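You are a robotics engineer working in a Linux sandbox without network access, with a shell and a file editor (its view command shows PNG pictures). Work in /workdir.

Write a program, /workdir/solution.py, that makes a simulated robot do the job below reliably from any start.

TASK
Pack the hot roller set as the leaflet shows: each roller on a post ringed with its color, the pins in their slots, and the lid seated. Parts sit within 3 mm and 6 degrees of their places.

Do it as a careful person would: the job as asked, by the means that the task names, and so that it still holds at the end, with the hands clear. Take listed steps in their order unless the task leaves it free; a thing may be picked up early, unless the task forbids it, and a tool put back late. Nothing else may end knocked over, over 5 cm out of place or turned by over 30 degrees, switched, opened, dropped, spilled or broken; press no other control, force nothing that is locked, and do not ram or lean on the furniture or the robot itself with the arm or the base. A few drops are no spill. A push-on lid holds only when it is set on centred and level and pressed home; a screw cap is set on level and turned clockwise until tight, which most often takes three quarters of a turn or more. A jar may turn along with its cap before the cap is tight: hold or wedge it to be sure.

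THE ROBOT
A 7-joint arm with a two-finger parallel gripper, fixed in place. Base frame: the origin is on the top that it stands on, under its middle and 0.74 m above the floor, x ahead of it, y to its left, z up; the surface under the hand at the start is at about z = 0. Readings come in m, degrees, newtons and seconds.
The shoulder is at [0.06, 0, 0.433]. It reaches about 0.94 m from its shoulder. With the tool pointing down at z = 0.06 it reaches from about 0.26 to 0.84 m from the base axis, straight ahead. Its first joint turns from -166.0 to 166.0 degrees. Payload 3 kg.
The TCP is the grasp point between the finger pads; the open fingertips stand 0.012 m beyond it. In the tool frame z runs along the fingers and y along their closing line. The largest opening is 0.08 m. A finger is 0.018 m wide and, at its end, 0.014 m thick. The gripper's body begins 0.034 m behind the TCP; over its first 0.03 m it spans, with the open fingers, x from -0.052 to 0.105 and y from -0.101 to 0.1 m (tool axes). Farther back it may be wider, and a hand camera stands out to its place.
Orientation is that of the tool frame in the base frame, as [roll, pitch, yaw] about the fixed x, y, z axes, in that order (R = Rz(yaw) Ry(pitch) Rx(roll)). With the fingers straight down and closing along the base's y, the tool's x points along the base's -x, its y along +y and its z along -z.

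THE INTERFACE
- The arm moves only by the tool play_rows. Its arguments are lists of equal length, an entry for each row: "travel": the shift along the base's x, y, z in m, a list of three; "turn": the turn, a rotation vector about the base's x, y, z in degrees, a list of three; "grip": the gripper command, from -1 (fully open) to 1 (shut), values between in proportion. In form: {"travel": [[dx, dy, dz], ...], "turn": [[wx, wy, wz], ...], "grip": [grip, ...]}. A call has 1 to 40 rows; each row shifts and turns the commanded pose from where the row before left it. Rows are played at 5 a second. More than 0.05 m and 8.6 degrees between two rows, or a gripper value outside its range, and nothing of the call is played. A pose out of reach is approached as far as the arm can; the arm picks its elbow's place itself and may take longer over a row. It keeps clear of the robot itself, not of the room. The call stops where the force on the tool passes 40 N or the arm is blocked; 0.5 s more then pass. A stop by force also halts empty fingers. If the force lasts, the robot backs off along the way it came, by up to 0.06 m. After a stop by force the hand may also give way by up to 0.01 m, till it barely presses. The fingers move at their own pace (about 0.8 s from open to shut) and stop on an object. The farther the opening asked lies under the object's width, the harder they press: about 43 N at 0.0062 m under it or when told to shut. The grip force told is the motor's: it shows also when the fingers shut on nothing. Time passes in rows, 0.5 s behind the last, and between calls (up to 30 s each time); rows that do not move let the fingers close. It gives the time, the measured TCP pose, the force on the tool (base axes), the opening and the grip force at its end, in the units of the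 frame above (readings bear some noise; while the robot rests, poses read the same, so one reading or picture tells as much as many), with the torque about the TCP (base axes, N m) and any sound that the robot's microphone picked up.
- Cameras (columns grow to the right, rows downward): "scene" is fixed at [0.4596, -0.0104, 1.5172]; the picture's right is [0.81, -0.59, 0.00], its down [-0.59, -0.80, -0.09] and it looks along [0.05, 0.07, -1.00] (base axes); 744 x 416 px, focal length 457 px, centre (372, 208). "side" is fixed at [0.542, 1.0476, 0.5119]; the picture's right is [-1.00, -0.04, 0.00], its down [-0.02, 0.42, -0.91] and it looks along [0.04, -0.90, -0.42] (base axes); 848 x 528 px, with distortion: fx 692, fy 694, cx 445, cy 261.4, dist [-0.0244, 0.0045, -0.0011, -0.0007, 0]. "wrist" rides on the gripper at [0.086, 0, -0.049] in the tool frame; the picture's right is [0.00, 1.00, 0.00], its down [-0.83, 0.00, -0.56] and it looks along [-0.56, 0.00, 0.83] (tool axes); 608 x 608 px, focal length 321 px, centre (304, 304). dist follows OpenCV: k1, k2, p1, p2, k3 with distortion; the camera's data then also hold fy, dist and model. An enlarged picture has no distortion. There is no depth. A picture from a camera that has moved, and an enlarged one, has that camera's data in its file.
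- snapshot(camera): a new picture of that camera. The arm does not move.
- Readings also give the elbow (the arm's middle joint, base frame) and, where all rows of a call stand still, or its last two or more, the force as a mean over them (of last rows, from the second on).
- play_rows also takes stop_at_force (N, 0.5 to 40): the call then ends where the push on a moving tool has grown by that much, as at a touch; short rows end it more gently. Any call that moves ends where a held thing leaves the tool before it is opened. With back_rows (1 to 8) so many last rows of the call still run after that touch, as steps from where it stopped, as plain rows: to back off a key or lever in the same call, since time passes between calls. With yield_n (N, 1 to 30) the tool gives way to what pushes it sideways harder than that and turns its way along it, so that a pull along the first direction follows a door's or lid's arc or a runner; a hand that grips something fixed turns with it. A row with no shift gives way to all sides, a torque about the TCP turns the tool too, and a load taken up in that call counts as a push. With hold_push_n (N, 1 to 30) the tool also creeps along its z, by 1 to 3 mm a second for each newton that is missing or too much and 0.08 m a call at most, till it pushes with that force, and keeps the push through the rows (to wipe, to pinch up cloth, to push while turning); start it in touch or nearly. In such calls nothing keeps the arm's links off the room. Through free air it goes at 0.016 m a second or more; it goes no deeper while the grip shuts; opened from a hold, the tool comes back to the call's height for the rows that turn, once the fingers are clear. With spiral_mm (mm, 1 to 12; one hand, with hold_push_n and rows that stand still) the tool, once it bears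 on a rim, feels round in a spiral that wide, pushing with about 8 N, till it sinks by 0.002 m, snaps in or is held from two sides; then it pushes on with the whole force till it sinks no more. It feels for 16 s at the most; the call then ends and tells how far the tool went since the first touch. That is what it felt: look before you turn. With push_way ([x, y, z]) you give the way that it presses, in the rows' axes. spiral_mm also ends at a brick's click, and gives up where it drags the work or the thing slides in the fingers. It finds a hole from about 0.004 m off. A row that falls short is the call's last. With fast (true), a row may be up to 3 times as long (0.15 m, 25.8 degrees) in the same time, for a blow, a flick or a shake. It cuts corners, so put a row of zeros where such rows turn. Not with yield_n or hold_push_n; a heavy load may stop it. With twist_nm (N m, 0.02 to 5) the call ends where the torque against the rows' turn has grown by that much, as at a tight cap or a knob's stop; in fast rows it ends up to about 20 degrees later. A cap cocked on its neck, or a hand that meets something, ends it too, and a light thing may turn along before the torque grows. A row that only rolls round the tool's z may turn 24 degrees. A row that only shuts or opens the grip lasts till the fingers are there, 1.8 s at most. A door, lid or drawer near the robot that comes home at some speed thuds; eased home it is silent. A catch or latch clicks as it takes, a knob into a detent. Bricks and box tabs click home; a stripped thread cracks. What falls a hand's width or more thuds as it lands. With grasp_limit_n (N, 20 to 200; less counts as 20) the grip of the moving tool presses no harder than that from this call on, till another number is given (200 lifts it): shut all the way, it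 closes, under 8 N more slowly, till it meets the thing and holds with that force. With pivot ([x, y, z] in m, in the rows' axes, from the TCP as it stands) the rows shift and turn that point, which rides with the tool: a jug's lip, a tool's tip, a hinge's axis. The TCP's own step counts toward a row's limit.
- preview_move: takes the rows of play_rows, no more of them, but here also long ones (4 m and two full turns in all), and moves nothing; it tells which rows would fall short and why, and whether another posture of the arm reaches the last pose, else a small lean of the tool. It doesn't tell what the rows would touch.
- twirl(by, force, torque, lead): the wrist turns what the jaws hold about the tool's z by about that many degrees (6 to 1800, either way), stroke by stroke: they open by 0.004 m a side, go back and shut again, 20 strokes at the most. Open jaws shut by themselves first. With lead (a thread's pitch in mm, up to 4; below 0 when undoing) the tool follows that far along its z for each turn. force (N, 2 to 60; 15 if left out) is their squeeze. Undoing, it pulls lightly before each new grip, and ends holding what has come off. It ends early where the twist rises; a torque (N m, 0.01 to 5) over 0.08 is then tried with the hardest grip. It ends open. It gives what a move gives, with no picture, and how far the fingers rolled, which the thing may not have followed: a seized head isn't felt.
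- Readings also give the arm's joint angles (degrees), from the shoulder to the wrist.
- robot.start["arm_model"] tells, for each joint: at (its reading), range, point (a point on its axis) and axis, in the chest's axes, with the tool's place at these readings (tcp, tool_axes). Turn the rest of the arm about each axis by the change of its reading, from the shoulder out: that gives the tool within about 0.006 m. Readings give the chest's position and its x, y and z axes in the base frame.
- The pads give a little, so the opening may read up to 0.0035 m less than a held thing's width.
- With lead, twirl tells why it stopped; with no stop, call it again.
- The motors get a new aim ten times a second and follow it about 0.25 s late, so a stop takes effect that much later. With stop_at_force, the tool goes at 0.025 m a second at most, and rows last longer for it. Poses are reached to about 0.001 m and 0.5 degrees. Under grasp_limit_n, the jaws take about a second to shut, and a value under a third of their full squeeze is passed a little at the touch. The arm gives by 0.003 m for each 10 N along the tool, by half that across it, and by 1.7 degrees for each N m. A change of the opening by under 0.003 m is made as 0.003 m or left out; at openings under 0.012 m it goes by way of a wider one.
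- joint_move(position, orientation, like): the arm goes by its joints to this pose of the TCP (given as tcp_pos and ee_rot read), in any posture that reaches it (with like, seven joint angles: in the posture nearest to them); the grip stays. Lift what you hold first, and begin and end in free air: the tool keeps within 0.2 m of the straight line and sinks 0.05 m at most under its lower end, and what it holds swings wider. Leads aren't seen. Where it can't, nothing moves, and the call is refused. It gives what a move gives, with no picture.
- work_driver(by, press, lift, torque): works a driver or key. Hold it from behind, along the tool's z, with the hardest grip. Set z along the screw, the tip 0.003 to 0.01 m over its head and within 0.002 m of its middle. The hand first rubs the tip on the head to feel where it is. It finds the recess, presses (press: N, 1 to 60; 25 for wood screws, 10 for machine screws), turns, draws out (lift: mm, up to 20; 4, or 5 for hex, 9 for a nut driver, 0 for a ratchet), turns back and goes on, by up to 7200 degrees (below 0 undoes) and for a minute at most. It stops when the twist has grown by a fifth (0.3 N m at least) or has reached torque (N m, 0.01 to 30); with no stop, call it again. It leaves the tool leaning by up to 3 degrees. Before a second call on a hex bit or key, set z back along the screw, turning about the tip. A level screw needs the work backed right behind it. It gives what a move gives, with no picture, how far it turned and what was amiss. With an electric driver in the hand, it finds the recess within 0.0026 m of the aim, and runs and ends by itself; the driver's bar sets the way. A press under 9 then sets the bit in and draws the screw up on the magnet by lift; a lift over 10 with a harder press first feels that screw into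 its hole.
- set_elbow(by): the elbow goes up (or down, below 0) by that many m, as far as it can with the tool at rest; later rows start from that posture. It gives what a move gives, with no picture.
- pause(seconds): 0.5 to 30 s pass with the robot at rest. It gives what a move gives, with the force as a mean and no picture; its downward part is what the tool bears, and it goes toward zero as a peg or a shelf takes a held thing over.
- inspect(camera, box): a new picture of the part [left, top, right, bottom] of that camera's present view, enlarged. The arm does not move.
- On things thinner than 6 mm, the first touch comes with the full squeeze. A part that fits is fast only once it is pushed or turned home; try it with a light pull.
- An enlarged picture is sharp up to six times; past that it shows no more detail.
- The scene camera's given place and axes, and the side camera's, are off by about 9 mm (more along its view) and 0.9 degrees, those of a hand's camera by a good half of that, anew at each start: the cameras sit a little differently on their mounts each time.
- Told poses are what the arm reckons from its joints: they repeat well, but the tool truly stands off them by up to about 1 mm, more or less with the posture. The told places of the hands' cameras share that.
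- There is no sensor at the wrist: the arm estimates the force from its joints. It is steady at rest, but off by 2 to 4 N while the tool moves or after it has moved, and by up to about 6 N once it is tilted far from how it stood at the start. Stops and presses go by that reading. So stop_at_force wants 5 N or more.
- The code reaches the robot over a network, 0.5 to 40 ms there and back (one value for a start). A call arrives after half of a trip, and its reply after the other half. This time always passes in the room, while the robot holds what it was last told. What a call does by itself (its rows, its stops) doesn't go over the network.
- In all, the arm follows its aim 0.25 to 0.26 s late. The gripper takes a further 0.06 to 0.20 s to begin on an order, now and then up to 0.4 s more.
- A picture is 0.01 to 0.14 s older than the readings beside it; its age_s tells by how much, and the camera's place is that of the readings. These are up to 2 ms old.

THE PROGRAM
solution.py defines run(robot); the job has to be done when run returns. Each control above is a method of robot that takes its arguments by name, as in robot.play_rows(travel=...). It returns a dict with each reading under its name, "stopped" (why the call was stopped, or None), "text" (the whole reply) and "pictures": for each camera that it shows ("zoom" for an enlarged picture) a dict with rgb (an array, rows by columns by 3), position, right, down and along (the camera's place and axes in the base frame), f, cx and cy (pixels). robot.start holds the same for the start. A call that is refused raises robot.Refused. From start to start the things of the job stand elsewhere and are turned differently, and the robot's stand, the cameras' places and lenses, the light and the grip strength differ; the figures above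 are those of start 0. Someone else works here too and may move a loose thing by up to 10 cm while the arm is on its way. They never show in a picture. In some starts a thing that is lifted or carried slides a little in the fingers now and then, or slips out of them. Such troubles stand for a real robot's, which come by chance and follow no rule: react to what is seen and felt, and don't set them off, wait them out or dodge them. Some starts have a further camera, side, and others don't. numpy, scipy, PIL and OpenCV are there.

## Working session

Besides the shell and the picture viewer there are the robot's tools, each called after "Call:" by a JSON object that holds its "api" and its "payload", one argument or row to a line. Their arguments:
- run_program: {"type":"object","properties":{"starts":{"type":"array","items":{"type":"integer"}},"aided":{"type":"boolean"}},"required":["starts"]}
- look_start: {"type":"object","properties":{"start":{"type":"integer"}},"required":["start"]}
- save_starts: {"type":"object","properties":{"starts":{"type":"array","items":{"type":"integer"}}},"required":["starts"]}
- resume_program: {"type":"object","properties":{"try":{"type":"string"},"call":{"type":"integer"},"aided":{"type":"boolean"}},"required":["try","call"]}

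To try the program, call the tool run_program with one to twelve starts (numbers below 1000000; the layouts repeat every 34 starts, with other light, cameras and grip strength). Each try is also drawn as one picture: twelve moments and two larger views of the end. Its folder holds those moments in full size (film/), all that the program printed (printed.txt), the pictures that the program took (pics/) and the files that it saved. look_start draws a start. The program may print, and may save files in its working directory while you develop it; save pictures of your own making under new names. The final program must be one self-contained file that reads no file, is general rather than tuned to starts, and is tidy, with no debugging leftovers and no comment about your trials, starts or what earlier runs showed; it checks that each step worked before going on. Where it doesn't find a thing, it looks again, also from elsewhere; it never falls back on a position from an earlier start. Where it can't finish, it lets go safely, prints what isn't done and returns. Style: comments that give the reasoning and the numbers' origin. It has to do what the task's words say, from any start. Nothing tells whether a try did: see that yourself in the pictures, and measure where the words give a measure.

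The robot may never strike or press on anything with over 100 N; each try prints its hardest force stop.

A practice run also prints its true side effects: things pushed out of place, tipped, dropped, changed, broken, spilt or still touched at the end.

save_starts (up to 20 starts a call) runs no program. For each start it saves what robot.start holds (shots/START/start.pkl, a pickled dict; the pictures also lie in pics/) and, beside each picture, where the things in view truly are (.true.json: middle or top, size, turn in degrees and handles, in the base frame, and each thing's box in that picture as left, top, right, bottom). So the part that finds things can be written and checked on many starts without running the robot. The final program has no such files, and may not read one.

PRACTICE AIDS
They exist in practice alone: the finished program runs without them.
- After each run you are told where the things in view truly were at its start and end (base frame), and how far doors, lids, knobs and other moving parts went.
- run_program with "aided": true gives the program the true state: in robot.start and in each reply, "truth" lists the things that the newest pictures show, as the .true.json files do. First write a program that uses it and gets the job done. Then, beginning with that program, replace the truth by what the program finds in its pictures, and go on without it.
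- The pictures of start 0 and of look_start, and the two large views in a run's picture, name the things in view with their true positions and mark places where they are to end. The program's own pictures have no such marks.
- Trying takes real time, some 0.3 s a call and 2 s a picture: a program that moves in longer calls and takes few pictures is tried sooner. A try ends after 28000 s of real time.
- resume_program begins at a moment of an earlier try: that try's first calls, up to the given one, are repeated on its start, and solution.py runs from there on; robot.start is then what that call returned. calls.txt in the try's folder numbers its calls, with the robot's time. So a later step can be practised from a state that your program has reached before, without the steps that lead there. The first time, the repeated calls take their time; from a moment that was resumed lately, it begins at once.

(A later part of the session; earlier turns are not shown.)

```bash
cd /workdir && cat src/f_job.py
```

```text
# ---------------------------------------------------------------------------------------------
# The job

# Radius and first bearing of the rounds of pictures; each shows the table from other places.
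SWEEPS = ((0.31, 90), (0.36, 105), (0.42, 90))
# Shifts along and across the pads with which a part is lowered in turn, until it goes in. Posts
# and slots take a part from 2.5 mm off.
FEELING = ((0, 0), (0.002, 0), (-0.002, 0), (0, 0.002), (0, -0.002), (0.004, 0), (-0.004, 0))
PATIENCE = 16            # steps in a row that may pass without another part packed


def name(kind):
    return f'{kind} roller' if kind in ROLLER_RADIUS else kind


class Job:
    def __init__(self, robot):
        self.robot, self.arm, self.camera, self.world = robot, Arm(robot), Camera(), World()
        self.planner = Planner(self.world, self.arm)
        self.sweeps = itertools.cycle(SWEEPS)
        self.surveyed = False
        self.kind = None                     # the leaflet's step in hand
        self.carried = None                  # the plan, while its part is in the fingers
        self.doubt = None                    # a place that has to be looked at before going on

    # -- moving and looking

    @property
    def held(self):
        return None if self.carried is None else np.linalg.inv(self.carried.grasp.grip)

    @property
    def bulk(self):
        return Bulk(self.arm.gap, self.kind, self.held)

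    def route(self, goal):
        ways = routes(self.arm.hand, goal, self.bulk, self.world.obstacles())
        return next((path for path in itertools.islice(ways, 8) if self.arm.can_follow(path)), None)

    def travel(self, goal, path=None):
        path = path or self.route(goal)
        if path is None:
            raise Setback('there is no free way for the arm')
        stopped = self.arm.follow(path)
        self.check_hold(stopped)
        self.arm.wary |= bool(stopped)
        if stopped or np.linalg.norm(self.arm.hand[:3, 3] - goal[:3, 3]) > 0.005:
            raise Setback('the arm did not arrive')
        self.arm.raise_elbow()

    def straighten(self):
        """A move by the joints swings wide, so it is begun above the leaflet's top if rows lead there."""
        bearing = float(polar(self.arm.hand[:3, 3])[1])
        self.planner.verdicts.clear()
        with contextlib.suppress(Setback):
            self.travel(pose(cartesian(0.45, bearing, 0.38), bearing))
        with contextlib.suppress(self.robot.Refused):
            self.arm.untwist(bearing)

    def go_over(self, point, height, turn=None, past=0.025):
        """Takes the camera above a point, as near to this height and wrist turn as there is room.

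        The camera looks down just behind the TCP, which therefore goes a little past the point.
        """
        turn = wrist_turn(self.arm.hand) if turn is None else turn
        radius, bearing = polar(point)
        bulk, obstacles = self.bulk, self.world.obstacles()

        def suits(hand):
            # The camera sees from straight down the hand to the fingertips, 50 degrees further on.
            ahead, aside, below = (local(hand, point) - CAMERA) * (1, 1, -1)
            return (0 < ahead < 1.1 * below and abs(aside) < 0.6 * below
                    and bulk.clearance(hand, obstacles) > 0.02)

        changes = itertools.product(range(-90, 181, 30), (0, 0.06, 0.12),
                                    (0, -0.08, -0.16, 0.05, 0.1, 0.15), (0, 25))
        changes = sorted(changes, key=lambda change: np.abs(
            np.subtract(change, (turn, 0, 0, 0)) / (30, 0.06, 0.06, 12)).sum())
        hands = (pose(cartesian(radius + outward, bearing, height + rise), bearing + option, tilt)
                 @ pose((past, 0, 0)) for option, rise, outward, tilt in changes)
        for hand in itertools.islice(filter(suits, hands), 16):
            path = self.route(hand)
            if path is not None:
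                return self.travel(hand, path)
        raise Setback('there is no place to look from')

    def picture(self):
        load = None if self.carried is None else apply(self.held, body(self.kind))
        picture = self.robot.snapshot(camera='wrist')['pictures']['wrist']
        return View(self.camera, picture, self.arm.hand, self.arm.gap, load)

    def look(self):
        view = self.picture()
        self.world.update(view)
        return view

    def sweep(self):
        """Pictures all round, from above the leaflet's top; each shows what the last one hid."""
        radius, end = next(self.sweeps)
        bearings = range(-end, end + 1, 30)
        for bearing in bearings[::-1] if polar(self.arm.hand[:3, 3])[1] > 0 else bearings:
            self.travel(pose(cartesian(radius, bearing, 0.38), bearing, 8))
            if self.arm.gap < MAX_GAP - 0.005:
                self.arm.set_gap(MAX_GAP)
            yield self.picture()

    # -- getting to know the table

    def survey(self):
        world = self.world
        self.arm.move(self.bulk.lifted(self.arm.hand, LEAFLET_HEIGHT + 0.1))
        views = list(self.sweep())
        self.camera.mount = np.zeros(6)
        self.camera.balance(views)
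        for view in views:
            view.develop()
        world.heater = find_heater(views, world.filled)
        world.leaflet = None if world.heater is None else find_leaflet(views, world.heater)
        if world.leaflet is None:
            raise Setback('the heater or the leaflet is not to be seen')
        self.calibrate()
        for view in views:
            view.develop()
        better = find_leaflet(views, world.heater)
        world.leaflet = world.leaflet if better is None else better
        for view in views:
            world.update(view)
        self.planner.table = list(zip(views, table_likeness(views, world.heater)))
        self.surveyed = True
        for kind in KINDS:                   # a part that wasn't seen might be run into
            if world.missing(kind) > 0:
                self.seek(kind, None)

    def calibrate(self):
        """A mount that is off makes the heater seem to move as the hand turns round it."""
        world, views = self.world, []
        for turn, along, height in ((-90, 0.05, 0.24), (0, -0.05, 0.2),
                                    (90, 0.05, 0.2), (180, -0.05, 0.24)):
            self.go_over(apply(world.heater, (along, 0, 0)), height, turn)
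            views.append(self.picture())
        world.heater, share = fit(views, heater_shape(world.filled), world.heater, ON_TABLE,
                                  reaches=(14, 10, 7, 5, 3, 2, 2), calibrate=True)
        if share < 0.75:
            raise Setback('the pictures of the heater do not agree')

    def find_heater_again(self):
        world = self.world
        for turn in (0, 90, -90):
            self.go_over(world.heater[:3, 3], 0.36, turn)
            view = self.picture()
            if world.measure_heater([view]):
                return
            guess = find_heater([view], world.filled)
            if guess is not None and world.measure_heater([view], guess):
                return
        raise Setback('the heater is not where it was')

    def search(self, near):
        """Pictures of ever more of the table: round a place, if one is given, then all over."""
        for height, turn in ((0.2, None), (0.28, 120), (0.28, 0)) if near is not None else ():
            self.go_over(near, height, turn)
            yield self.picture()
        yield from self.sweep()

    def seek(self, kind, near):
        """Looks for a part until one is found, or none is missing."""
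        world, examined = self.world, []
        wanted = max(world.missing(kind) - 1, 0)
        for view in self.search(near):
            world.update(view)
            for hint in world.hints(view, kind)[:2]:
                if (world.missing(kind) > wanted
                        and sum(np.linalg.norm(hint - old) < 0.04 for old in examined) < 2):
                    examined.append(hint)
                    with contextlib.suppress(Setback):
                        self.examine(kind, hint)
            if world.missing(kind) <= wanted:
                return
        raise Setback(f'a {name(kind)} is not to be seen')

    def examine(self, kind, point):
        """Measures a part in any attitude, in slanting views from four sides."""
        world, missing, views = self.world, self.world.missing(kind), []
        turns = (-90, 0, 90, 180)
        for turn in turns if wrist_turn(self.arm.hand) < 45 else turns[::-1]:
            self.go_over(point, 0.3 if kind == 'lid' else 0.2, turn, past=-0.05)
            views.append(self.look())
            if world.missing(kind) < missing:                # it simply stands there
                return
        if apart(pose(point), world.heater) < 0.25:          # the part may have struck it
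            world.measure_heater(views)
        frame = locate(views, [world.evidence(view, kind) for view in views], kind, point)
        if frame is not None:
            world.adopt(kind, frame)

    def verify(self, seats):
        """Looks, from here and then from other sides, until each seat is seen to hold its part."""
        world, views = self.world, []
        for turn in (None, 0, 90, 180):
            point = np.mean([world.seat(seat)[:3, 3] for seat in seats], axis=0)
            if turn is not None:             # a slanting view shows a part that sits too high
                self.go_over(point, 0.3 if len(SEATS) - 1 in seats else 0.22, turn, past=-0.05)
            views.append(self.look())
            world.measure_heater(views[-2:])
            seats = [seat for seat in seats if not world.is_seated(views, seat)]
            if not seats:
                return
        world.filled -= set(seats)
        self.doubt = point
        raise Setback(f'a {name(SEATS[seats[0]][0])} is not seated')

    # -- one part

    def mistrust(self, part):
        """Has a part's place looked at again; one that is askew has to be measured anew."""
        self.doubt = middle(part.kind, part.frame)
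        if part.askew and part in self.world.loose:
            self.world.loose.remove(part)

    def approach(self, plan):
        """Brings the open hand over the part and measures it anew; False if the plan is void."""
        world, old = self.world, plan.part
        self.arm.set_gap(plan.grasp.view_gap)
        stood = world.slot(old) if old in world.racked() else old.frame
        self.travel(backed_off(plan.pick, HOVER))
        view = self.look()
        if old.askew:                        # it has just been measured, and from four sides
            return old in world.loose
        seen = [part for part in world.parts(old.kind) if part.seen_in is view]
        part = min(seen, key=lambda part: apart(part.frame, old.frame), default=None)
        if old in world.loose:
            world.loose.remove(old)
        if part is None or apart(part.frame, old.frame) > 0.01:
            self.planner.mishaps.append(plan.pick)           # it may show better from elsewhere
            if world.missing(old.kind) > 0:
                self.mistrust(old)
            return False
        racked = world.racked()
        stands = world.slot(part) if part in racked else part.frame
        stands = min((stands @ turn for turn in symmetries(part.kind)),
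                     key=lambda frame: turned(frame, stood))
        pick = stands @ np.linalg.inv(stood) @ plan.pick
        room = Bulk(plan.grasp.approach_gap).clearance(pick, world.obstacles(
            but=racked if part in racked else [part]))
        if turned(stands, stood) > 8 or room < 0:
            return False
        if plan.draws_rack:
            plan.place = pick @ np.linalg.inv(plan.pick) @ plan.place
        plan.part, plan.pick = part, pick
        return True

    def lower_round(self, plan):
        """Takes the open fingers down round the part; False if they come to bear on something."""
        arm, bulk, obstacles = self.arm, Bulk(plan.grasp.approach_gap), self.world.obstacles()
        # Two pins that lean together leave just a finger's thickness between them.
        entry = max((straddling(plan.pick, plan.part) @ pose((0, y, 0))
                     for y in sorted(np.linspace(-0.0035, 0.0035, 15), key=abs)),
                    key=lambda hand: round(bulk.distance(hand, obstacles), 4))
        height = HOVER - 0.01
        for y in (0, 0.0015, -0.0015):
            goal = entry @ pose((0, y, 0))
            arm.move(backed_off(goal, height))
            arm.move(goal, TOUCH)
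            height = arm.hand[2, 3] - goal[2, 3]
            if height < 0.003:
                if apart(goal, plan.pick) > 0.001:
                    arm.move(plan.pick, TOUCH)
                return True
            height += 0.008
            arm.move(backed_off(goal, height))
        return False

    def tip_away(self, plan):
        """Tips a pin away from one that it leans against, with the fingertips on its head."""
        arm, pin = self.arm, plan.part
        for other in self.world.racked():
            # Upright, the heads are 30 mm apart; a finger needs 21 mm, and some to spare.
            if other is not pin and apart(other.frame, pin.frame) < 0.026:
                side = -np.sign(local(straddling(plan.pick, pin), middle('pin', other.frame))[1])
                over = straddling(plan.pick, pin) @ pose((0, 0.003 * side, 0))
                arm.set_gap(0)
                arm.move(raised(over, 0.022))
                arm.move(over, TOUCH)
                # The arm gives by 1.5 mm under 5 N, which is enough to drag the head along.
                arm.move(raised(arm.hand, -0.0015) @ pose((0, 0.01 * side, 0)), 2 * TOUCH)
                return

    def grip(self, plan):
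        arm, part = self.arm, plan.part
        arm.set_gap(plan.grasp.approach_gap)
        if self.lower_round(plan):
            arm.set_gap(0)
            if abs(arm.gap - plan.grasp.width) < 0.004:      # the pads give by up to 0.0035
                return
            arm.set_gap(max(arm.gap + 0.006, plan.grasp.approach_gap))
        elif part in self.world.racked():
            self.tip_away(plan)
        arm.move(backed_off(arm.hand, plan.pick[2, 3] + HOVER - arm.hand[2, 3]), TOUCH)
        self.mistrust(part)
        raise Setback(f'the fingers did not get hold of the {name(part.kind)}')

    def check_hold(self, stopped=None):
        """Makes sure that the carried part, if any, is still between the fingers."""
        if self.carried is None:
            return
        if stopped:                          # the fingers may not have closed on nothing yet
            self.arm.set_gap(0)
        if self.arm.gap < 0.002:
            self.carried, self.doubt = None, self.arm.hand[:3, 3]
            self.arm.wait(3)                 # for it to come to rest
            raise Setback(f'the {name(self.kind)} slipped out of the fingers')

    def draw_rack(self, plan):
        """Slides the rack along by the pin that is in the fingers."""
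        arm, world = self.arm, self.world
        self.planner.drawn_from.append(world.rack)
        # Off the slot's floor the pin doesn't press the rack onto the table. The 30 rows start
        # and end softly, or the other pins would be shaken against each other.
        start, way = raised(plan.pick, 0.004), (plan.place - plan.pick)[:3, 3]
        lead = angles(plan.place @ np.linalg.inv(plan.pick))[0]
        arm.move(start)
        arm.follow([pose(way * share) @ swivelled(start, lead * share)
                    for share in np.sin(np.linspace(0, np.pi / 2, 30)) ** 2], 2 * TOUCH)
        arm.move(raised(arm.hand, -0.003))
        shift = pose(np.append((arm.hand - plan.pick)[:2, 3], 0))
        world.rack = shift @ world.rack
        for pin in world.racked():
            pin.frame, pin.distance = shift @ pin.frame, np.inf
        arm.set_gap(plan.grasp.release_gap)
        arm.move(backed_off(arm.hand, HOVER))
        self.doubt = world.rack[:3, 3]

    def lift(self, plan):
        self.world.loose.remove(plan.part)
        self.carried = plan
        # Slowly at first, so that the part slides off whatever it touches.
        self.check_hold(self.arm.move(raised(plan.pick, 0.03), TOUCH))
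        self.check_hold(self.arm.move(raised(plan.pick, HOVER)))

    def aim(self, plan):
        """Looks at the part's place from straight above it; gives the hand's goal."""
        world, goal = self.world, plan.place
        if plan.seat is None:
            self.travel(self.bulk.lifted(goal, HOVER))
            self.look()
            if self.bulk.distance(goal, world.obstacles()) < 0:
                raise Setback('the place is not free')
            return goal
        over_heater = np.linalg.inv(world.heater) @ goal
        self.travel(self.bulk.lifted(goal, CRUISE))
        if not world.measure_heater([self.picture()]):
            self.find_heater_again()
        goal = plan.place = world.heater @ over_heater
        if apart(goal, self.arm.hand) > 0.01 or turned(goal, self.arm.hand) > 8:
            self.travel(self.bulk.lifted(goal, CRUISE))
            world.measure_heater([self.picture()])
            goal = plan.place = world.heater @ over_heater
        if Bulk(plan.grasp.width).clearance(raised(goal, plan.drop), world.obstacles()) < -0.002:
            raise Setback('there is no room for the hand at the seat')
        return goal

    def put(self, plan):
        """Lowers the part under a force limit; where it meets an edge, tries again close by."""
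        arm, kind = self.arm, self.kind
        # It may have slid down in the fingers by 5 mm. A touch higher up than this is a miss.
        limit = 0.012
        if plan.seat is not None and kind != 'lid':
            limit = ENGAGEMENT[kind] - (0.005 if kind == 'pin' else 0.016)
        for x, y in FEELING:
            goal = self.aim(plan)
            goal = pose(apply(pose(yaw=angles(goal)[0]), (x, y, 0))) @ goal
            self.check_hold(arm.move(raised(goal, arm.hand[2, 3] - goal[2, 3] - 0.005)))
            # The arm gives by 3 mm under 10 N, which presses the lid home.
            press = 0.003 if kind == 'lid' else 0.001
            self.check_hold(arm.move(raised(goal, plan.drop - press), TOUCH))
            if arm.hand[2, 3] - goal[2, 3] < limit:
                return self.let_go()
            self.check_hold(arm.move(raised(arm.hand, 0.02)))
        raise Setback(f'the {name(kind)} does not go into its place')

    def let_go(self):
        plan, self.carried = self.carried, None
        self.arm.set_gap(plan.grasp.release_gap)
        self.doubt = middle(self.kind, self.arm.hand @ np.linalg.inv(plan.grasp.grip))
        self.arm.move(backed_off(self.arm.hand, HOVER + 0.01 - plan.drop))

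    def put_back(self):
        """Sets the carried part down: aside, where it came from or, failing that, right here."""
        arm, pick, aside = self.arm, self.carried.pick, self.planner.aside(self.carried)
        if aside is not None:
            self.carried = aside
            with contextlib.suppress(Setback):
                return self.put(aside)
        if self.carried is not None:
            with contextlib.suppress(Setback):
                self.travel(raised(pick, HOVER))
        if self.carried is not None:
            arm.move(raised(arm.hand, pick[2, 3] - arm.hand[2, 3]), TOUCH)
            self.let_go()

    def handle(self, plan):
        if not self.approach(plan):
            return
        self.grip(plan)
        if plan.draws_rack:
            return self.draw_rack(plan)
        self.lift(plan)
        self.put(plan)
        if plan.seat is not None:
            self.world.filled.add(plan.seat)
            self.doubt, self.arm.wary, self.planner.mishaps = None, False, []
            self.verify([plan.seat])

    # -- the whole of it

    def begin(self, kind):
        """What is due before a step of the leaflet."""
        world = self.world
        if kind == 'pin' and world.parts(kind):              # seen from afar, they can't be parted
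            self.doubt = np.mean([pin.frame[:3, 3] for pin in world.parts(kind)], axis=0)
        if kind == 'lid':                                    # nothing can be mended under it
            self.go_over(world.heater[:3, 3], 0.22, past=-0.05)
            self.verify(sorted(world.filled))
        self.kind = kind

    def step(self):
        """Does the next thing that the state of the table calls for."""
        world = self.world
        if not self.surveyed:
            return self.survey()
        if self.carried is not None:
            return self.put_back()
        if self.arm.twisted:
            self.straighten()
        kind = next(filter(world.open_seats, KINDS))
        if kind != self.kind:
            self.begin(kind)
        if self.doubt is not None or not world.parts(kind):
            near, self.doubt = self.doubt, None
            return self.seek(kind, near)
        plan = self.planner.choose(kind)
        if plan is None:
            self.mistrust(max(world.parts(kind), key=lambda part: (part.askew, part.distance)))
            raise Setback(f'no grip leaves room for the {name(kind)}')
        try:
            self.handle(plan)
        except Setback:
            self.planner.mishaps += [plan.pick, plan.place]
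            raise

    def pack(self):
        most = idle = 0
        while len(self.world.filled) < len(SEATS) and idle < PATIENCE:
            try:
                self.step()
            except (Setback, self.robot.Refused) as trouble:
                print(f'Setback: {trouble}.')
            idle = 0 if len(self.world.filled) > most else idle + 1
            most = max(most, len(self.world.filled))

    def wind_up(self):
        """Leaves the hand empty and clear of everything, and says how far the job got."""
        with contextlib.suppress(Setback, self.robot.Refused):
            if self.carried is not None:
                self.put_back()
            self.arm.move(self.bulk.lifted(self.arm.hand, CRUISE + HOVER), TOUCH)
        left = [f'{len(self.world.open_seats(kind))} x {name(kind)}'
                for kind in filter(self.world.open_seats, KINDS)]
        print(f'Not done; still to be packed: {", ".join(left)}.' if left
              else 'Done: all rollers and pins are packed and the lid is seated.')


def run(robot):
    job = Job(robot)
    try:
        job.pack()
    finally:
        job.wind_up()
```

```bash
cd /workdir && cat src/e_plan.py
```

```text
# ---------------------------------------------------------------------------------------------
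# Choosing grips

@dataclass(eq=False)
class Grasp:
    grip: np.ndarray     # the hand's pose in the part's frame
    width: float
    cost: float          # weighed against millimetres of clearance
    slack: float = 0.008                     # how much wider than the part the fingers come down

    @property
    def approach_gap(self):
        return min(self.width + self.slack, MAX_GAP)

    @property
    def view_gap(self):                      # wide enough to show a pin's neighbours
        return max(self.approach_gap, 0.056)

    @property
    def release_gap(self):                   # under 0.012 the jaws would open wider first
        return max(self.width + 0.006, 0.0125)


TILTS = (0, 10, -10, 20, -20, 30, -30, 40, -40, 50)      # about the closing line: pads stay flat


def tip_depth(tilt):
    """How far the fingertips' lowest corner lies under the TCP."""
    return 0.012 * np.cos(np.radians(tilt)) + 0.009 * abs(np.sin(np.radians(tilt)))


def top_grasps(kind):
    """Ways to hold a part from its top."""
    found = []
    for tilt in TILTS:
        if kind == 'lid':
            # The fingertips stay 5 mm over the lid's top, across the handle or end to end. A grip
            # off the middle wins a few millimetres of reach.
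            x, z = 0.005 * np.sin(np.radians(tilt)), LID[2][1] + 0.005 + tip_depth(tilt)
            holds = [(x + shift, z, 0, 0.016, abs(shift) * 333) for shift in (0, 0.015, -0.015)]
            holds += [(x, z, 90, 0.068, 3), (x + 0.004 * np.sign(tilt), z, 90, 0.068, 6)]
        elif kind == 'pin':
            # Across the head, which sets a leaning pin straight; end to end it would swivel.
            holds = [(0, PIN_HEIGHT + rise, 0, 0.006, 1000 * rise) for rise in (0, 0.003)]
        else:
            holds = [(0, ROLLER_HEIGHT - depth, 0, 2 * ROLLER_RADIUS[kind], cost)
                     for depth, cost in ((0.012, 0), (0.004, 2))]
        found += [Grasp(pose(yaw=yaw) @ pose((x, 0, z), 0, tilt), width, cost + abs(tilt) / 5)
                  for x, z, yaw, width, cost in holds]
    if kind == 'lid':                        # the lid is wide enough to meet a leaning hand
        top = box_surface(LID, 0.01)
        found = [grasp for grasp in found if Bulk(grasp.width).distance(grasp.grip, top) > 0.0015]
    return found


def side_grasps(kind):
    """Ways to hold a roller or pin that lies on the table, the fingertips 1.5 mm or more above it.

    A hand that leans by 45 degrees toward the part's top can set it upright by leaning as far the
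    other way. The other grips serve to lay it down again, better turned or more in the open.
    """
    found = []
    for tilt in (0, 15, -25, 30, 45):
        low = tip_depth(tilt) + 0.0015
        if kind == 'pin':                    # only the fingertips' lowest corner reaches its head
            corner = apply(pose(tilt=tilt), (0.009 * np.sign(tilt), 0, -0.012))[0]
            holds = [(0.054 - side * corner, low, 90 - 90 * side, 0.023) for side in (-1, 1)]
        else:                                # raised by 8 mm, the pads still reach past its axis
            radius = ROLLER_RADIUS[kind]
            holds = [(spot, max(radius, low), yaw, 2 * radius)
                     for spot in (0.058, 0.05, 0.031, 0.004) for yaw in (0, 180)]
            holds += [(0.031, radius + 0.008, yaw, 2 * radius) for yaw in (0, 180)]
            holds += [(0.031, max(radius + rise, low), yaw, ROLLER_HEIGHT)      # end to end
                      for yaw in (90, -90) for rise in (0, 0.008)]
        found += [Grasp(np.linalg.inv(lying(kind)) @ pose((spot - 0.031, 0, z), yaw, tilt), width,
                        abs(tilt) / 15 + 100 * abs(spot - 0.045) + 600 * (z - low), 0.012)
                  for spot, z, yaw, width in holds]
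    return found


def grasps(part):
    return top_grasps(part.kind) + (side_grasps(part.kind)
                                    if part.askew and part.kind != 'lid' else [])


def symmetries(kind):
    return [pose(yaw=yaw) for yaw in range(0, 360, 15 if kind in ROLLER_RADIUS else 180)]


def leanings(frame, angle):
    """A pin's pose, upright and leaning either way in the play of its slot."""
    pivot = pose((0, 0, 0.008))
    return [frame @ pivot @ pose(roll=lean) @ np.linalg.inv(pivot) for lean in (0, angle, -angle)]


def around(obstacles, frame):
    """Those that the hand or the forearm could meet while the hand is at frame."""
    return obstacles[np.linalg.norm(obstacles[:, :2] - frame[:2, 3], axis=1) < 0.45]


def straddling(hand, part):
    """The hand's pose shifted so that its fingers come down on both sides of a part as it is."""
    return hand @ pose((0, local(hand, middle(part.kind, part.frame))[1], 0))


# ---------------------------------------------------------------------------------------------
# Choosing the next move

# How far a part is into its seat when it is home. Two fifths of that are enough to guide it, so a
# roller or a pin may be let go early where the hand has no room. A pin always is: the fingers then
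# stay above its neighbours.
ENGAGEMENT = {'pin': 0.023, **dict.fromkeys(ROLLER_RADIUS, POST_TOP - DECK[2][1])}
DROPS = {kind: np.linspace(0, 0.6 * depth, 5) for kind, depth in ENGAGEMENT.items()}
DROPS.update(pin=DROPS['pin'][-1:], lid=(0,))
# How far the play of a slot lets a pin lean, and the hand with it: in the rack, and in the heater
# while it is less than half-way in. That wins reach and room near the arm's foot.
RACK_PLAY, SEAT_PLAY = 6, 8


@dataclass
class Plan:
    part: Part
    seat: int                                # None: the part is only moved, for a better grip
    grasp: Grasp
    pick: np.ndarray                         # poses of the hand
    place: np.ndarray
    drop: float
    merit: float

    @property
    def draws_rack(self):
        return self.seat is None and self.part.kind == 'pin' and not self.part.askew


class Planner:
    def __init__(self, world, arm):
        self.world, self.arm = world, arm
        self.table = []                      # (view, where it shows the bare table)
        self.mishaps = []                    # poses of the hand in plans that went wrong
        self.verdicts = {}                   # the robot's answers on poses of the hand
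        self.drawn_from = []                 # where the rack stood each time that it was slid

    def options(self, frames, kind, grasp, room, drops=(0,)):
        """(merit, hand pose, drop) for each way to hold a part at one of these poses, best first.

        drop is how far above its pose the part has to be let go for the hand to keep clear, and
        room(hand, drop) gives the clearance then. Merit is counted in millimetres of clearance.
        """
        options = []
        for frame, turn in itertools.product(frames, symmetries(kind)):
            hand = frame @ turn @ grasp.grip
            # The hand comes from above: it leans by 70 degrees at most, and by 35 along its pads.
            if hand[2, 2] < 0.34 or abs(hand[2, 1]) > 0.57 or arm_line(hand) is None:
                continue
            mishaps = sum(apart(hand, old) < 0.015 and turned(hand, old) < 8 for old in self.mishaps)
            price = (5 * mishaps + 2 * (frame is not frames[0]) + 10 * abs(hand[2, 1])
                     + abs(wrist_turn(hand) - 20) / 100)
            for drop in drops:
                clearance = room(hand, drop)
                if clearance > 0.001:
                    options.append((1000 * min(clearance, 0.008) - 300 * (drop - drops[0]) - price,
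                                    hand, drop))
                if clearance > 0.006:
                    break
        return sorted(options, key=lambda option: -option[0])

    def picks(self, part, choices, shift=(0, 0, 0)):
        """The options of each grasp for taking a part up, from its place or shifted from there."""
        world, frames, company = self.world, [part.frame], [part]
        if part in world.racked():           # the fingers will be threaded in between the pins
            frames, company = leanings(world.slot(part), RACK_PLAY), world.racked()
        frames = [pose(shift) @ frame for frame in frames]
        part = Part(part.kind, pose(shift) @ part.frame)
        obstacles = around(world.obstacles(but=company), part.frame)

        def options(grasp):
            high, low = Bulk(grasp.view_gap), Bulk(grasp.approach_gap)

            def room(hand, _):
                stops = [hand, straddling(hand, part)] if len(frames) > 1 else [hand]
                return min([high.clearance(backed_off(hand, HOVER), obstacles)]
                           + [low.clearance(stop, obstacles) for stop in stops])
            return self.options(frames, part.kind, grasp, room)
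        return {grasp: options(grasp) for grasp in choices}

    def places(self, part, frames, choices, drops=(0,)):
        """The options of each grasp for putting a part down at one of these poses."""
        world, kind = self.world, part.kind
        # Packed pins are loose in their slots: the fingers only have to miss them while shut.
        pins = [seat for seat in world.filled if SEATS[seat][0] == kind == 'pin']
        loose = np.vstack([np.empty((0, 3))] + [apply(world.seat(i), packed(kind)) for i in pins])
        firm = around(world.obstacles(but=pins + ([part] if part.askew else [])), frames[0])
        # A part on the heater has to pass over its neighbours.
        foot = apply(frames[0], solid(kind))[:, 2].min()
        rise = max(HOVER, CRUISE - foot) if foot > 0.02 else HOVER

        def options(grasp):
            opened, shut = Bulk(grasp.release_gap), Bulk(grasp.width)

            def room(hand, drop):
                if shut.distance(raised(hand, drop), loose) < 0.001:
                    return 0
                return min(opened.clearance(raised(hand, z), firm) for z in (rise, drop))
            return self.options(frames, kind, grasp, room, drops)
        return {grasp: options(grasp) for grasp in choices}

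    @staticmethod
    def combine(part, seat, picks, places):
        """Plans that take a part up and put it down with one and the same grip."""
        return [Plan(part, seat, grasp, pick, place, drop, up + down - grasp.cost)
                for grasp in places for up, pick, _ in picks[grasp][:3]
                for down, place, drop in places[grasp][:3]]

    def reaches(self, hand):
        key = hand.round(4).tobytes()
        if key not in self.verdicts:
            high = raised(hand, HOVER)
            outside = high.copy()
            outside[:3, 3] = cartesian(0.45, polar(hand[:3, 3])[1], 0.25)
            self.verdicts[key] = self.arm.can_follow(
                leg(self.arm.hand, outside) + leg(outside, high) + leg(high, hand))
        return self.verdicts[key]

    def best(self, plans):
        """The best plan that the robot's own preview passes, or None."""
        for plan in sorted(plans, key=lambda plan: -plan.merit)[:60]:
            if self.reaches(plan.pick) and self.reaches(raised(plan.place, plan.drop)):
                return plan
        return None

    def free_spots(self, part):
        """Bare places at an easy radius where a part can be set down, the nearest first."""
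        obstacles = self.world.obstacles(but=[part])
        obstacles = obstacles[obstacles[:, 2] < 0.15]
        # A lying part needs room for a leaning hand as well.
        size = LID[0][1] if part.kind == 'lid' else 0.07 if part.askew else 0.02
        spots = [pose(cartesian(radius, bearing, 0)) for bearing in range(-90, 91, 6)
                 for radius in np.arange(0.4 if part.askew else 0.32, 0.66, 0.04)]
        for spot in sorted(spots, key=lambda spot: apart(spot, part.frame)):
            if np.linalg.norm(obstacles[:, :2] - spot[:2, 3], axis=1).min() > size + 0.035:
                ring = apply(spot, circle(size + 0.03, 0))
                seen = np.max([view.sample(image * view.clear, ring) for view, image in self.table], 0)
                if seen.mean() > 0.9 and apart(spot, part.frame) > 0.05:
                    yield spot

    def regrip(self, part, picks):
        """A plan to set a part down where the hand can take it better: upright, if that can be."""
        kind = part.kind
        picks = {grasp: options for grasp, options in picks.items() if options}
        spots = list(itertools.islice(self.free_spots(part), 0, 24, 3)) if picks else []
        frames = [spot @ pose(yaw=angles(part.frame)[0]) for spot in spots if kind != 'pin']
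        # The hand will lean toward a lying part's top, which it can't do away from the arm's base.
        frames += [spot @ pose(yaw=polar(spot[:3, 3])[1] + turn) @ lying(kind)
                   for spot in spots for turn in (160, 90) if part.askew and kind != 'lid']
        plans = (self.best(self.combine(part, None, picks, self.places(part, [frame], picks)))
                 for frame in frames)
        return next(filter(None, plans), None)

    def aside(self, plan):
        """A plan to stand a roller that doesn't go onto its post in the open, or None.

        In a leaning hand it may have swivelled into line with the fingers. Held half-way between
        the two attitudes, it leans too little to fall over, whichever of them it has.
        """
        if plan.seat is None or plan.part.kind not in ROLLER_RADIUS:
            return None
        grip = plan.grasp.grip
        halfway = Grasp(grip @ pose(tilt=-angles(grip)[1] / 2), plan.grasp.width, 0)
        return self.regrip(Part(plan.part.kind, plan.part.frame), {halfway: [(0, plan.pick, 0)]})

    def draw(self, hemmed):
        """A plan to slide the rack a little, by one of its pins, so that another one gets room."""
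        world, choices = self.world, top_grasps('pin')
        if world.rack is None or len(self.drawn_from) > 2:
            return None
        pins, home = world.racked(), (self.drawn_from + [world.rack])[0]
        others = world.obstacles(but=pins + ['rack'])
        ends = [hemmed, max(pins, key=lambda pin: apart(pin.frame, hemmed.frame))]

        def merit(shift):                    # of the pin that is then worst off
            return min(max((options[0][0] - grasp.cost for grasp, options
                            in self.picks(pin, choices, shift).items() if options), default=-99)
                       for pin in ends) - 100 * np.linalg.norm(shift)

        def drawn(pick, shift):
            # Pulled off its middle, the rack lags by the 7 degrees of play that a pin's legs have
            # in their slot; the hand leads by as much.
            lever = np.cross(world.rack[:3, 3] - pick[:3, 3], shift)[2] / 0.03 ** 2
            return pose(shift) @ swivelled(pick, 7 * np.clip(lever, -1, 1))

        # The rack has to stay well within 5 cm of where it stood.
        shifts = [shift for radius in (0.015, 0.03) for shift in circle(radius, 0, 12)
                  if apart(pose(shift) @ world.rack, home) < 0.041
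                  and box_distance(RACK, local(pose(shift) @ world.rack, others)).min() > 0.008]
        shifts = sorted([np.zeros(3)] + shifts, key=merit, reverse=True)
        for shift in itertools.takewhile(np.any, shifts):
            plan = self.best([
                Plan(pin, None, grasp, pick, drawn(pick, shift), 0,
                     room - grasp.cost - 50 * apart(pin.frame, world.rack))
                for pin in pins for grasp, options in self.picks(pin, choices).items()
                for room, pick, _ in options
                if Bulk(grasp.approach_gap).clearance(drawn(pick, shift), others) > 0.004])
            if plan is not None:
                return plan
        return None

    def choose_among(self, parts):
        """Room only shrinks as the heater fills, so the part or seat with the least goes first."""
        world, kind, askew, choices = self.world, parts[0].kind, parts[0].askew, grasps(parts[0])
        picks = {part: self.picks(part, choices) for part in parts}
        usable = [grasp for grasp in choices if any(picks[part][grasp] for part in parts)]
        places = {seat: self.places(parts[0], leanings(world.seat(seat), SEAT_PLAY) if kind == 'pin'
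                                    else [world.seat(seat)], usable, DROPS[kind])
                  for seat in world.open_seats(kind)}
        plans = [plan for part in parts for seat in places
                 for plan in self.combine(part, seat, picks[part], places[seat])]
        groups = [(part, [plan for plan in plans if plan.part is part]) for part in parts]
        groups += [(None, [plan for plan in plans if plan.seat == seat]) for seat in places]
        for part, group in sorted(groups, key=lambda entry: max(
                (plan.merit for plan in entry[1]), default=-np.inf)):
            plan = self.best(group)
            if part is not None and (askew or kind != 'pin'):
                plan = plan or self.regrip(part, picks[part])
            elif part is not None and (plan is None or plan.merit < 0):
                plan = self.draw(part) or plan
            if plan is not None:
                return plan
        return None

    def choose(self, kind):
        """The next move with a part of this kind, or None; those that are askew come first."""
        upright = [part for part in self.world.parts(kind) if not part.askew]
        batches = [[part] for part in self.world.parts(kind) if part.askew] + [upright]
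        return next(filter(None, (self.choose_among(batch) for batch in batches if batch)), None)
```

```bash
cd /workdir && cat src/c_world.py; cat dbg.py; cat rep.py
```

```text
# ---------------------------------------------------------------------------------------------
# What is known about the table

@dataclass(eq=False)
class Part:
    kind: str
    frame: np.ndarray
    distance: float = 0.0                    # from the camera, when it was measured
    seen_in: View = None
    askew: bool = False                      # fallen over, or resting on something else


def solid(kind):
    """Points all over a part, for keeping clear of it."""
    if kind == 'lid':
        return np.vstack([box_surface(LID, 0.012), box_surface(LID_HANDLE, 0.006)])
    if kind == 'pin':                        # a finger slides past the head's rounded edges
        head = np.array(PIN_HEAD) + [(0, 0), (0.001, -0.001), (0, 0)]
        return np.vstack([box_surface(head, 0.006), lattice(PIN_LEGS, [0], [0, 0.015, 0.03])])
    return np.vstack([circle(ROLLER_RADIUS[kind] * share, ROLLER_HEIGHT * level)
                      for share, level in ((1, 1), (0.5, 1), (1, 0.75), (1, 0.5), (1, 0.25), (1, 0))])


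def packed(kind):
    """Points all over the room that a part may take up in its seat."""
    leans = (-PIN_LEAN, PIN_LEAN) if kind == 'pin' else (0,)
    return np.vstack([solid(kind) + (0, lean, 0) for lean in leans])


def post(kind):
    return np.vstack([circle(POST_TIP_RADIUS[kind] + 0.003, z, 8)
                      for z in np.linspace(0, POST_TOP - DECK[2][1], 4)])


HEATER_SOLID = np.vstack([box_surface(box, 0.012) for box in (HEATER_BASE, DECK, PIN_BLOCK)]
                         + [post(kind) + at for kind, at in SEATS if kind in ROLLER_RADIUS])
LEAFLET_SOLID = leaflet_points(np.linspace(-0.5, 0.5, 36) * LEAFLET_WIDTH,
                               np.linspace(0, LEAFLET_HEIGHT, 24))
# The plate and the arm's foot, a column of about 0.09 m radius.
ROBOT_SOLID = np.vstack([box_surface(PLATE, 0.012)] + [circle(0.09, z, 40) + (SHOULDER[0], 0, 0)
                                                       for z in np.arange(0.1, 0.5, 0.015)])


def is_home(kind, frame, seat):
    """Within the task's 3 mm and 6 degrees. A lid caught on the deck's edge is 1.4 degrees off."""
    off = local(seat, apply(frame, (0, 0, 0.031))) - (0, 0, 0.031)
    lean = np.degrees(np.arccos(min(frame[2, 2], 1)))
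    yaw = 0 if kind in ROLLER_RADIUS else (angles(frame)[0] - angles(seat)[0] + 90) % 180 - 90
    return (np.linalg.norm(off) < 0.003 and abs(off[2]) < 0.002 and abs(yaw) < 6
            and lean < (0.9 if kind == 'lid' else 6))


class World:
    def __init__(self):
        self.heater = self.leaflet = self.rack = None
        self.loose = []                      # parts that are still to be packed
        self.filled = set()                  # indices into SEATS

    def seat(self, index):
        return self.heater @ pose(SEATS[index][1])

    def open_seats(self, kind):
        return [i for i, (k, _) in enumerate(SEATS) if k == kind and i not in self.filled]

    def parts(self, kind):
        return [part for part in self.loose if part.kind == kind]

    def racked(self):
        return [pin for pin in self.parts('pin') if not pin.askew]

    def missing(self, kind):
        return len(self.open_seats(kind)) - len(self.parts(kind))

    def obstacles(self, but=()):
        """Points all over what is known, but for some parts, some seats' contents or 'rack'."""
        things = [(self.heater, HEATER_SOLID), (self.leaflet, LEAFLET_SOLID),
                  (None if 'rack' in but else self.rack, box_surface(RACK, 0.01))]
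        things += [(self.seat(i), packed(SEATS[i][0])) for i in self.filled if i not in but]
        things += [(part.frame, solid(part.kind)) for part in self.loose if part not in but]
        return np.vstack([ROBOT_SOLID] + [apply(frame, points) for frame, points in things
                                          if frame is not None])

    def measure_heater(self, views, guess=None):
        """Fits the heater anew; False if its edges aren't there. A real shift needs more proof."""
        frame, share = fit(views, heater_shape(self.filled), self.heater if guess is None else guess,
                           ON_TABLE, reaches=(6, 3, 2))
        agrees = share > np.interp(apart(frame, self.heater), (0.001, 0.003), (0.4, 0.7))
        if agrees:
            self.heater = frame
        return agrees

    def is_seated(self, views, index):
        """Whether the newest view shows a seat's part home; the lid's height takes two views."""
        kind, seat = SEATS[index][0], self.seat(index)
        if kind in ROLLER_RADIUS:
            return any(np.linalg.norm(dot[:2] - seat[:2, 3]) < 0.003
                       for dot in find_dots(views[-1], kind, seat[2, 3] + ROLLER_HEIGHT))
        if kind == 'lid':
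            frame, share = fit(views, part_shape(kind), seat, ANYHOW)
            return len(views) > 1 and share > 0.5 and is_home(kind, frame, seat)
        frame, share = fit(views[-1:], part_shape(kind), seat, ON_TABLE)
        return share > 0.5 and (np.abs(local(seat, frame[:3, 3])[:2]) < (0.003, 0.003 + PIN_LEAN)).all()

    def behind_leaflet(self, view, points):
        """Which points the leaflet hides; paint seen there belongs to its drawings."""
        eye, spots = local(self.leaflet, view.frame()[:3, 3]), local(self.leaflet, points)
        before, behind = (p[..., :1] - p[..., 2:] * LEAFLET_LEAN for p in (eye, spots))
        crossing = eye + (spots - eye) * before / (before - behind + 1e-9)
        return (((before * behind)[..., 0] < 0) & (np.abs(crossing[..., 1]) < LEAFLET_WIDTH / 2)
                & (crossing[..., 2] < LEAFLET_HEIGHT))

    def could_stand_at(self, view, kind, point):
        """Whether paint seen at this point may be that of a part standing on the table."""
        others = [apply(self.seat(i), packed(kind)) for i in self.filled if SEATS[i][0] == kind]
        others += [apply(part.frame, body(kind)) for part in self.parts(kind) if part.askew]
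        return (polar(point)[0] < 0.95 and view.shows(point[None])[0]
                and not self.behind_leaflet(view, point)
                and (np.abs(local(self.heater, point)[:2]) > np.array(HEATER_BASE)[:2, 1]).any()
                and not any(view.sample(view.hull_mask(other), point[None])[0] for other in others))

    def standing_parts(self, view, kind):
        """The poses of the standing parts of one kind that a picture shows."""
        if kind in ROLLER_RADIUS:
            frames = [pose((dot[0], dot[1], 0)) for dot in find_dots(view, kind, ROLLER_HEIGHT)
                      if self.could_stand_at(view, kind, dot)]
            # A roller on its side shows a dot as well, but no body below that.
            return [frame for frame in frames if painted_share(view, kind, frame) > 0.6]
        height = middle(kind, standing(kind))[2]
        patches = [(mask, view.on_plane(pixel, height)) for mask, pixel in blobs(view.paint(kind))]
        frames = [match_blob(view, mask, point, kind) for mask, point in patches
                  if self.could_stand_at(view, kind, point)]
        frames = [frame for frame in frames if frame is not None]
        if kind == 'lid':
            return frames
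        # A pin that lies flat can look like one that stands, but only the rack holds pins up.
        return [frame for frame in frames if self.in_rack(frame)
                or sum(apart(frame, other) < 0.07 for other in frames) > 1]

    def slot(self, pin):
        """The pose that a pin in the rack would have if it didn't lean."""
        if self.rack is not None:
            slots = local(pin.frame, apply(self.rack, lattice([0], RACK_SLOTS, [PIN_IN_RACK])))
            nearest = slots[np.linalg.norm(slots, axis=1).argmin()]
            if np.linalg.norm(nearest) < PIN_LEAN + 0.002:
                return pin.frame @ pose((0, nearest[1], 0))
        return pin.frame

    def in_rack(self, frame):
        """Whether a pin stands where the rack or another standing pin was last seen."""
        return any(apart(frame, pin.frame) < 0.015 for pin in self.racked()) or (
            self.rack is not None and box_distance(RACK, local(self.rack, frame[None, :3, 3])) < 0)

    def update(self, view):
        """Notes the parts that a picture shows, and forgets those whose place it shows empty."""
        for kind in filter(self.open_seats, KINDS):
            for frame in self.standing_parts(view, kind):
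                self.note(Part(kind, frame, np.linalg.norm(view.frame()[:3, 3] - frame[:3, 3]), view))
        # Seen at a slant, a part may only be hidden behind another.
        self.loose = [part for part in self.loose if part.askew
                      or view.slant(part.frame[:3, 3]) > 45
                      or not view.shows(apply(part.frame, body(part.kind))).all()
                      or painted_share(view, part.kind, part.frame) > 0.1]
        spots = np.array([pin.frame[:2, 3] for pin in self.racked()])
        if len(spots) == 5 and cdist(spots, spots).max() < 0.14:    # the rack is under its pins
            row = np.linalg.svd(spots - spots.mean(0))[2][0]
            self.rack = pose(np.append(spots.mean(0), 0), np.degrees(np.arctan2(-row[0], row[1])))

    def note(self, new):
        # Two things can't stand nearer together than this; for pins it is half the rack's pitch.
        same = {'pin': 0.015, 'lid': 0.14}.get(new.kind, 0.025)
        for old in self.parts(new.kind):
            distance = np.linalg.norm(middle(old.kind, old.frame) - middle(new.kind, new.frame))
            if distance < same:
                self.loose.remove(old)
                # The closer look was better, unless the two differ by more than a far one is off.
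                if old.distance < new.distance > 0.3 and distance < 0.01 * new.distance:
                    new.frame, new.distance, new.askew = old.frame, old.distance, old.askew
        self.loose.append(new)

    def evidence(self, view, kind):
        """1 on paint that nothing known accounts for, -1 off the paint, 0 where neither is sure."""
        things = [(part.kind, apply(part.frame, body(part.kind))) for part in self.loose]
        for index, (other, _) in enumerate(SEATS[:-1]):
            if index in self.filled:
                things.append((other, apply(self.seat(index), packed(other))))
            elif other in ROLLER_RADIUS:     # the shiny post mirrors its ring
                things += [(other, apply(self.seat(index), points))
                           for points in (post(other), circle(ROLLER_RADIUS[other], 0))]
        paint = cv2.morphologyEx(view.paint(kind), cv2.MORPH_OPEN, np.ones((3, 3), np.uint8))
        image = (2 * paint - 1) * view.clear
        for other, points in things:
            if local(view.frame(), points)[:, 2].min() > 0.02:
                hull = cv2.dilate(view.hull_mask(points), np.ones((7, 7), np.uint8)) > 0
                image[hull & ((image < 0) | (other in (kind, 'lid')))] = 0
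        ground = view.on_plane(np.dstack(np.indices(image.shape)[::-1]), 0)
        image[self.behind_leaflet(view, ground) & (image > 0)] = 0
        return image

    def hints(self, view, kind):
        """Places where a picture shows enough unexplained paint for a part, the likeliest first."""
        hints = []
        for mask, pixel in blobs(self.evidence(view, kind) > 0):
            point = view.on_plane(pixel, 0.04)
            scale = local(view.frame(), point)[2] / view.focal
            # Edge-on, a pin's head shows 100 mm2, and the other parts at least 500 mm2.
            size = mask.sum() * scale ** 2 / (100e-6 if kind == 'pin' else 500e-6)
            if polar(point)[0] < 0.95 and 0.4 < size < 15:
                hints.append((size, point))
        return [point for _, point in sorted(hints, key=lambda hint: -hint[0])]

    def adopt(self, kind, frame):
        """Takes in a part that was measured in any attitude: it may be home, standing or askew."""
        for index in self.open_seats(kind):
            if is_home(kind, frame, self.seat(index)):
                self.filled.add(index)
                return
        # On the bare table its height and lean are known better than they can be measured.
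        centre, axis = middle(kind, frame), frame[:3, 2]
        stances = [(standing(kind), angles(frame)[0])]
        stances += [(lying(kind), np.degrees(np.arctan2(axis[1], axis[0])))] * (kind != 'lid')
        for stance, yaw in stances:
            rest = pose(yaw=yaw) @ stance
            rest[:2, 3] += (centre - middle(kind, rest))[:2]
            leeway = {'lid': 1.5, 'pin': 15}.get(kind, 6)
            if (abs(middle(kind, rest)[2] - centre[2]) < 0.003
                    and rest[:3, 2] @ axis > np.cos(np.radians(leeway))):
                return self.note(Part(kind, rest, askew=stance[2, 2] < 0.5))
        self.note(Part(kind, frame, askew=True))




# ---- dev only
import time as _time, builtins as _bi
_T = {'truth': [], 'n': 0, 'pic': 0, 'job': None}
def _near(kind, p):
    c = [t for t in _T['truth'] if kind in t['name']]
    return min(c, key=lambda t: np.linalg.norm(np.array(t['centre']) - p), default=None)
def _err(kind, frame):
    c = apply(frame, (0, 0, {'lid': .0505, 'heater': .046}.get(kind, .031))); t = _near(kind, c)
    if t is None: return ''
    e = (c - t['centre']) * 1000
    y = '' if kind in ROLLER_RADIUS else ' yaw%.1f' % ((angles(frame)[0] - t['yaw'] + 90) % 180 - 90)
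    return 'ERR(%.1f %.1f %.1f%s tilt %s)' % (*e, y, t['tilt'])
def log(s):
    _OUT.write('[%d p%d t%.0f] %s\n' % (_T['n'], _T['pic'], _T['job'].arm.reading['time_s'], s)); _OUT.flush()
def _wrap(cls, meth, after):
    f = getattr(cls, meth) if isinstance(cls, type) else cls[meth]
    def g(*a, **k):
        r = f(*a, **k); after(r, *a, **k); return r
    if isinstance(cls, type): setattr(cls, meth, g)
    else: cls[meth] = g
def _plan(p, pl, kind):
    if p is None: return log('plan NONE ' + ' '.join(str(np.round(x.frame[:2, 3], 3)) for x in pl.world.parts(kind)))
    log('plan %s%s m%.1f z%.3f %s w%.3f s%.4f pick r%.2f %s place r%.2f %s drop %.3f seat %s' % (p.part.kind, '*' * int(p.part.askew), p.merit, p.grasp.grip[2, 3], np.round(angles(p.grasp.grip)[:2]), p.grasp.width, p.grasp.slack, polar(p.pick[:3, 3])[0], np.round([wrist_turn(p.pick), angles(p.pick)[1]]), polar(p.place[:3, 3])[0], np.round([wrist_turn(p.place), angles(p.place)[1]]), p.drop, p.seat))
_wrap(Planner, 'choose', _plan)
_wrap(Job, 'approach', lambda r, j, p: log('approach %s %s' % (r, _err(p.part.kind, p.part.frame))))
_wrap(Job, 'grip', lambda r, j, p: log('grip gap %.4f' % j.arm.gap))
_wrap(Job, 'calibrate', lambda r, j: log('calibrate share %.2f mount %s %s %s' % (_T['share'], np.round(j.camera.mount[:3] * 1000, 1), np.round(np.degrees(j.camera.mount[3:]), 2), _err('heater', j.world.heater))))
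def _fit(r, views, shape, frame, *a, **k): _T['share'] = r[1]; _T['fit'] = r[0]; _T['moved'] = 1000 * apart(r[0], frame)
_wrap(globals(), 'fit', _fit)
_wrap(World, 'measure_heater', lambda r, w, *a: log('heater %s share %.2f moved %.1f %s' % (r, _T['share'], _T['moved'], _err('heater', _T['fit']))))
def _seated(r, w, views, i):
    k = SEATS[i][0]
    if k in ROLLER_RADIUS: return r or log('seated %d False' % i)
    log('seated %d %s share %.2f off %s %s' % (i, r, _T['share'], np.round(1000 * local(w.seat(i), _T['fit'][:3, 3]), 1), np.round(angles(np.linalg.inv(w.seat(i)) @ _T['fit']), 1)))
_wrap(World, 'is_seated', _seated)
_wrap(globals(), 'locate', lambda r, v, e, kind, near: log('locate %s near %s share %.2f -> %s' % (kind, np.round(near, 3), _T['share'], None if r is None else '%s axis %s %s' % (np.round(middle(kind, r), 3), np.round(r[:3, 2], 2), _err(kind, r)))))
_wrap(World, 'adopt', lambda r, w, kind, f: log('adopt ' + ' '.join('%s%s %s' % (np.round(middle(kind, p.frame), 3), '*' * int(p.askew), np.round(p.frame[:3, 2], 2)) for p in w.parts(kind)[-1:]) + ' filled %d' % len(w.filled)))
_st = Job.straighten
def _stn(self):
    log('straighten %s' % self.arm.reading['joint angles']); _st(self)
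Job.straighten = _stn
_seek = Job.seek
def _sk(self, kind, near):
    log('seek %s missing %d near %s' % (kind, self.world.missing(kind), None if near is None else np.round(near, 3))); return _seek(self, kind, near)
Job.seek = _sk
def _aim(r, j, p): _T['goal'] = r
_wrap(Job, 'aim', _aim)
def _mv(r, arm, goal, guarded=False):
    d = 1000 * np.linalg.norm(arm.hand[:3, 3] - goal[:3, 3])
    if d > 2 or r: log('move short %.1f guarded %s F %s %s' % (d, guarded, arm.reading['wrist_force'], 'STOP' if r else arm.reading['text'][:600].replace('\n', ' | ') if d > 5 else ''))
_wrap(Arm, 'move', _mv)
class _Spy:
    def __init__(s, r): s._r = r
    def __getattr__(s, k):
        f = getattr(s._r, k)
        if k in ('start', 'Refused'): return f
        def g(**kw):
            _T['n'] += 1
            o = f(**kw)
            if k == 'snapshot': _T['pic'] += 1; _T['truth'] = o.get('truth') or []
            if isinstance(_T['truth'], dict): _T['truth'] = _T['truth'].get('things', [])
            if k == 'joint_move' or k == 'play_rows' and (abs(o['joint angles'][4]) > 120 or abs(o['joint angles'][2]) > 70): _OUT.write('   [%d] joints %s\n' % (_T['n'], o['joint angles']))
            if k == 'preview_move':
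                if 'would fall short' in o: _OUT.write('   preview: %s\n' % str(o['would fall short'])[:150])
            elif (o.get('stopped') and 'as was asked' not in o['stopped']) or 'sound' in o['text']:
                _OUT.write('   [%d] %s stopped=%s %s\n' % (_T['n'], k, str(o.get('stopped'))[:70], [l for l in o['text'].split('\n') if 'sound' in l]))
            return o
        return g
_CTX = []
def _pic(v, self):
    w = self.world
    _CTX.append(dict(hand=v.hand, gap=v.gap, mount=self.camera.mount.copy(), white=self.camera.white, held=self.held, kind=self.kind, heater=w.heater, leaflet=w.leaflet, rack=w.rack, filled=set(w.filled), loose=[(p.kind, p.frame, p.askew) for p in w.loose], truth=_T['truth'], call=_T['n'], load=v.load))
    if self.held is not None:
        t = _near(self.kind, apply(v.hand @ self.held, (0, 0, .031)))
        if t:
            e = local(v.hand, t['centre']) - apply(self.held, (0, 0, .0505 if self.kind == 'lid' else .031))
            _OUT.write('   true in hand %s tilt %s gap %.4f\n' % (np.round(e * 1000, 1), t['tilt'], v.gap))
_wrap(Job, 'picture', _pic)
_wrap(Job, '__init__', lambda r, j, robot: _T.update(job=j))
_run = run
def print(*a):
    log('PRINT ' + ' '.join(str(x) for x in a)); _bi.print(*[str(x)[:90] for x in a])
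def run(robot):
    global _OUT
    _OUT = open('log.txt', 'w'); t0 = _time.process_time()
    try: _run(_Spy(robot))
    except Exception:
        import traceback; _OUT.write(traceback.format_exc()); raise
    finally: _OUT.write('cpu %.0f sim %.0f\n' % (_time.process_time() - t0, _T['job'].arm.reading['time_s'])); _OUT.close(); import pickle; pickle.dump(_CTX, open('ctx.pkl', 'wb'))
import sys,glob,re,os
N=int(os.environ.get("N",14)); W=int(os.environ.get("W",135))
for d in sorted(glob.glob(f'runs/{sys.argv[1]}_start{sys.argv[2] if sys.argv[2:] else "*"}'),key=lambda d:int(d.split('start')[1])):
    L=open(d+'/log.txt').read().split('\n'); plan=''; npre=0; nshow=0; out=[]
    for l in L:
        show=False; num=lambda pat:[float(x) for x in re.search(pat,l).group(1).split()]
        if ' plan ' in l:
            plan=l
            if 'NONE' in l or '*' in l or 'seat None' in l: show=True; plan=''
        elif 'preview:' in l: npre+=1
        elif 'true in hand' in l:
            e=num(r'\[(.*?)\]'); show=max(abs(e[0]),abs(e[1]))>2.6 or abs(e[2])>6 or num(r'tilt (\S+)')[0]>9
        elif ' calibrate ' in l: show=num(r'share (\S+)')[0]<.85
        elif '] heater ' in l: show='False' in l or num(r'moved (\S+)')[0]>3
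        elif ' approach ' in l: show=False
        elif '] grip ' in l: show=False
        elif '] move short' in l: show=num(r'short (\S+)')[0]>11
        elif '] seated ' in l: show=False
        elif '] seek' in l: show='missing 0' not in l and 'None' not in l
        elif l.startswith('cpu') or 'PRINT Done' in l: pass
        else: show=bool(l.strip())
        if show:
            if plan and nshow<N: out.append('   '+re.sub(r'\[\d+ p\d+ t\d+\] plan ','',plan)[:W]); plan=''
            nshow+=1
            if nshow<=N or "Not done" in l or 'Error' in l: out.append(l[:W])
    print('==',d,'DONE' if any('PRINT Done' in l for l in L) else 'FAIL','previews failed',npre,L[-2]); print('\n'.join(out)) if out else None
```

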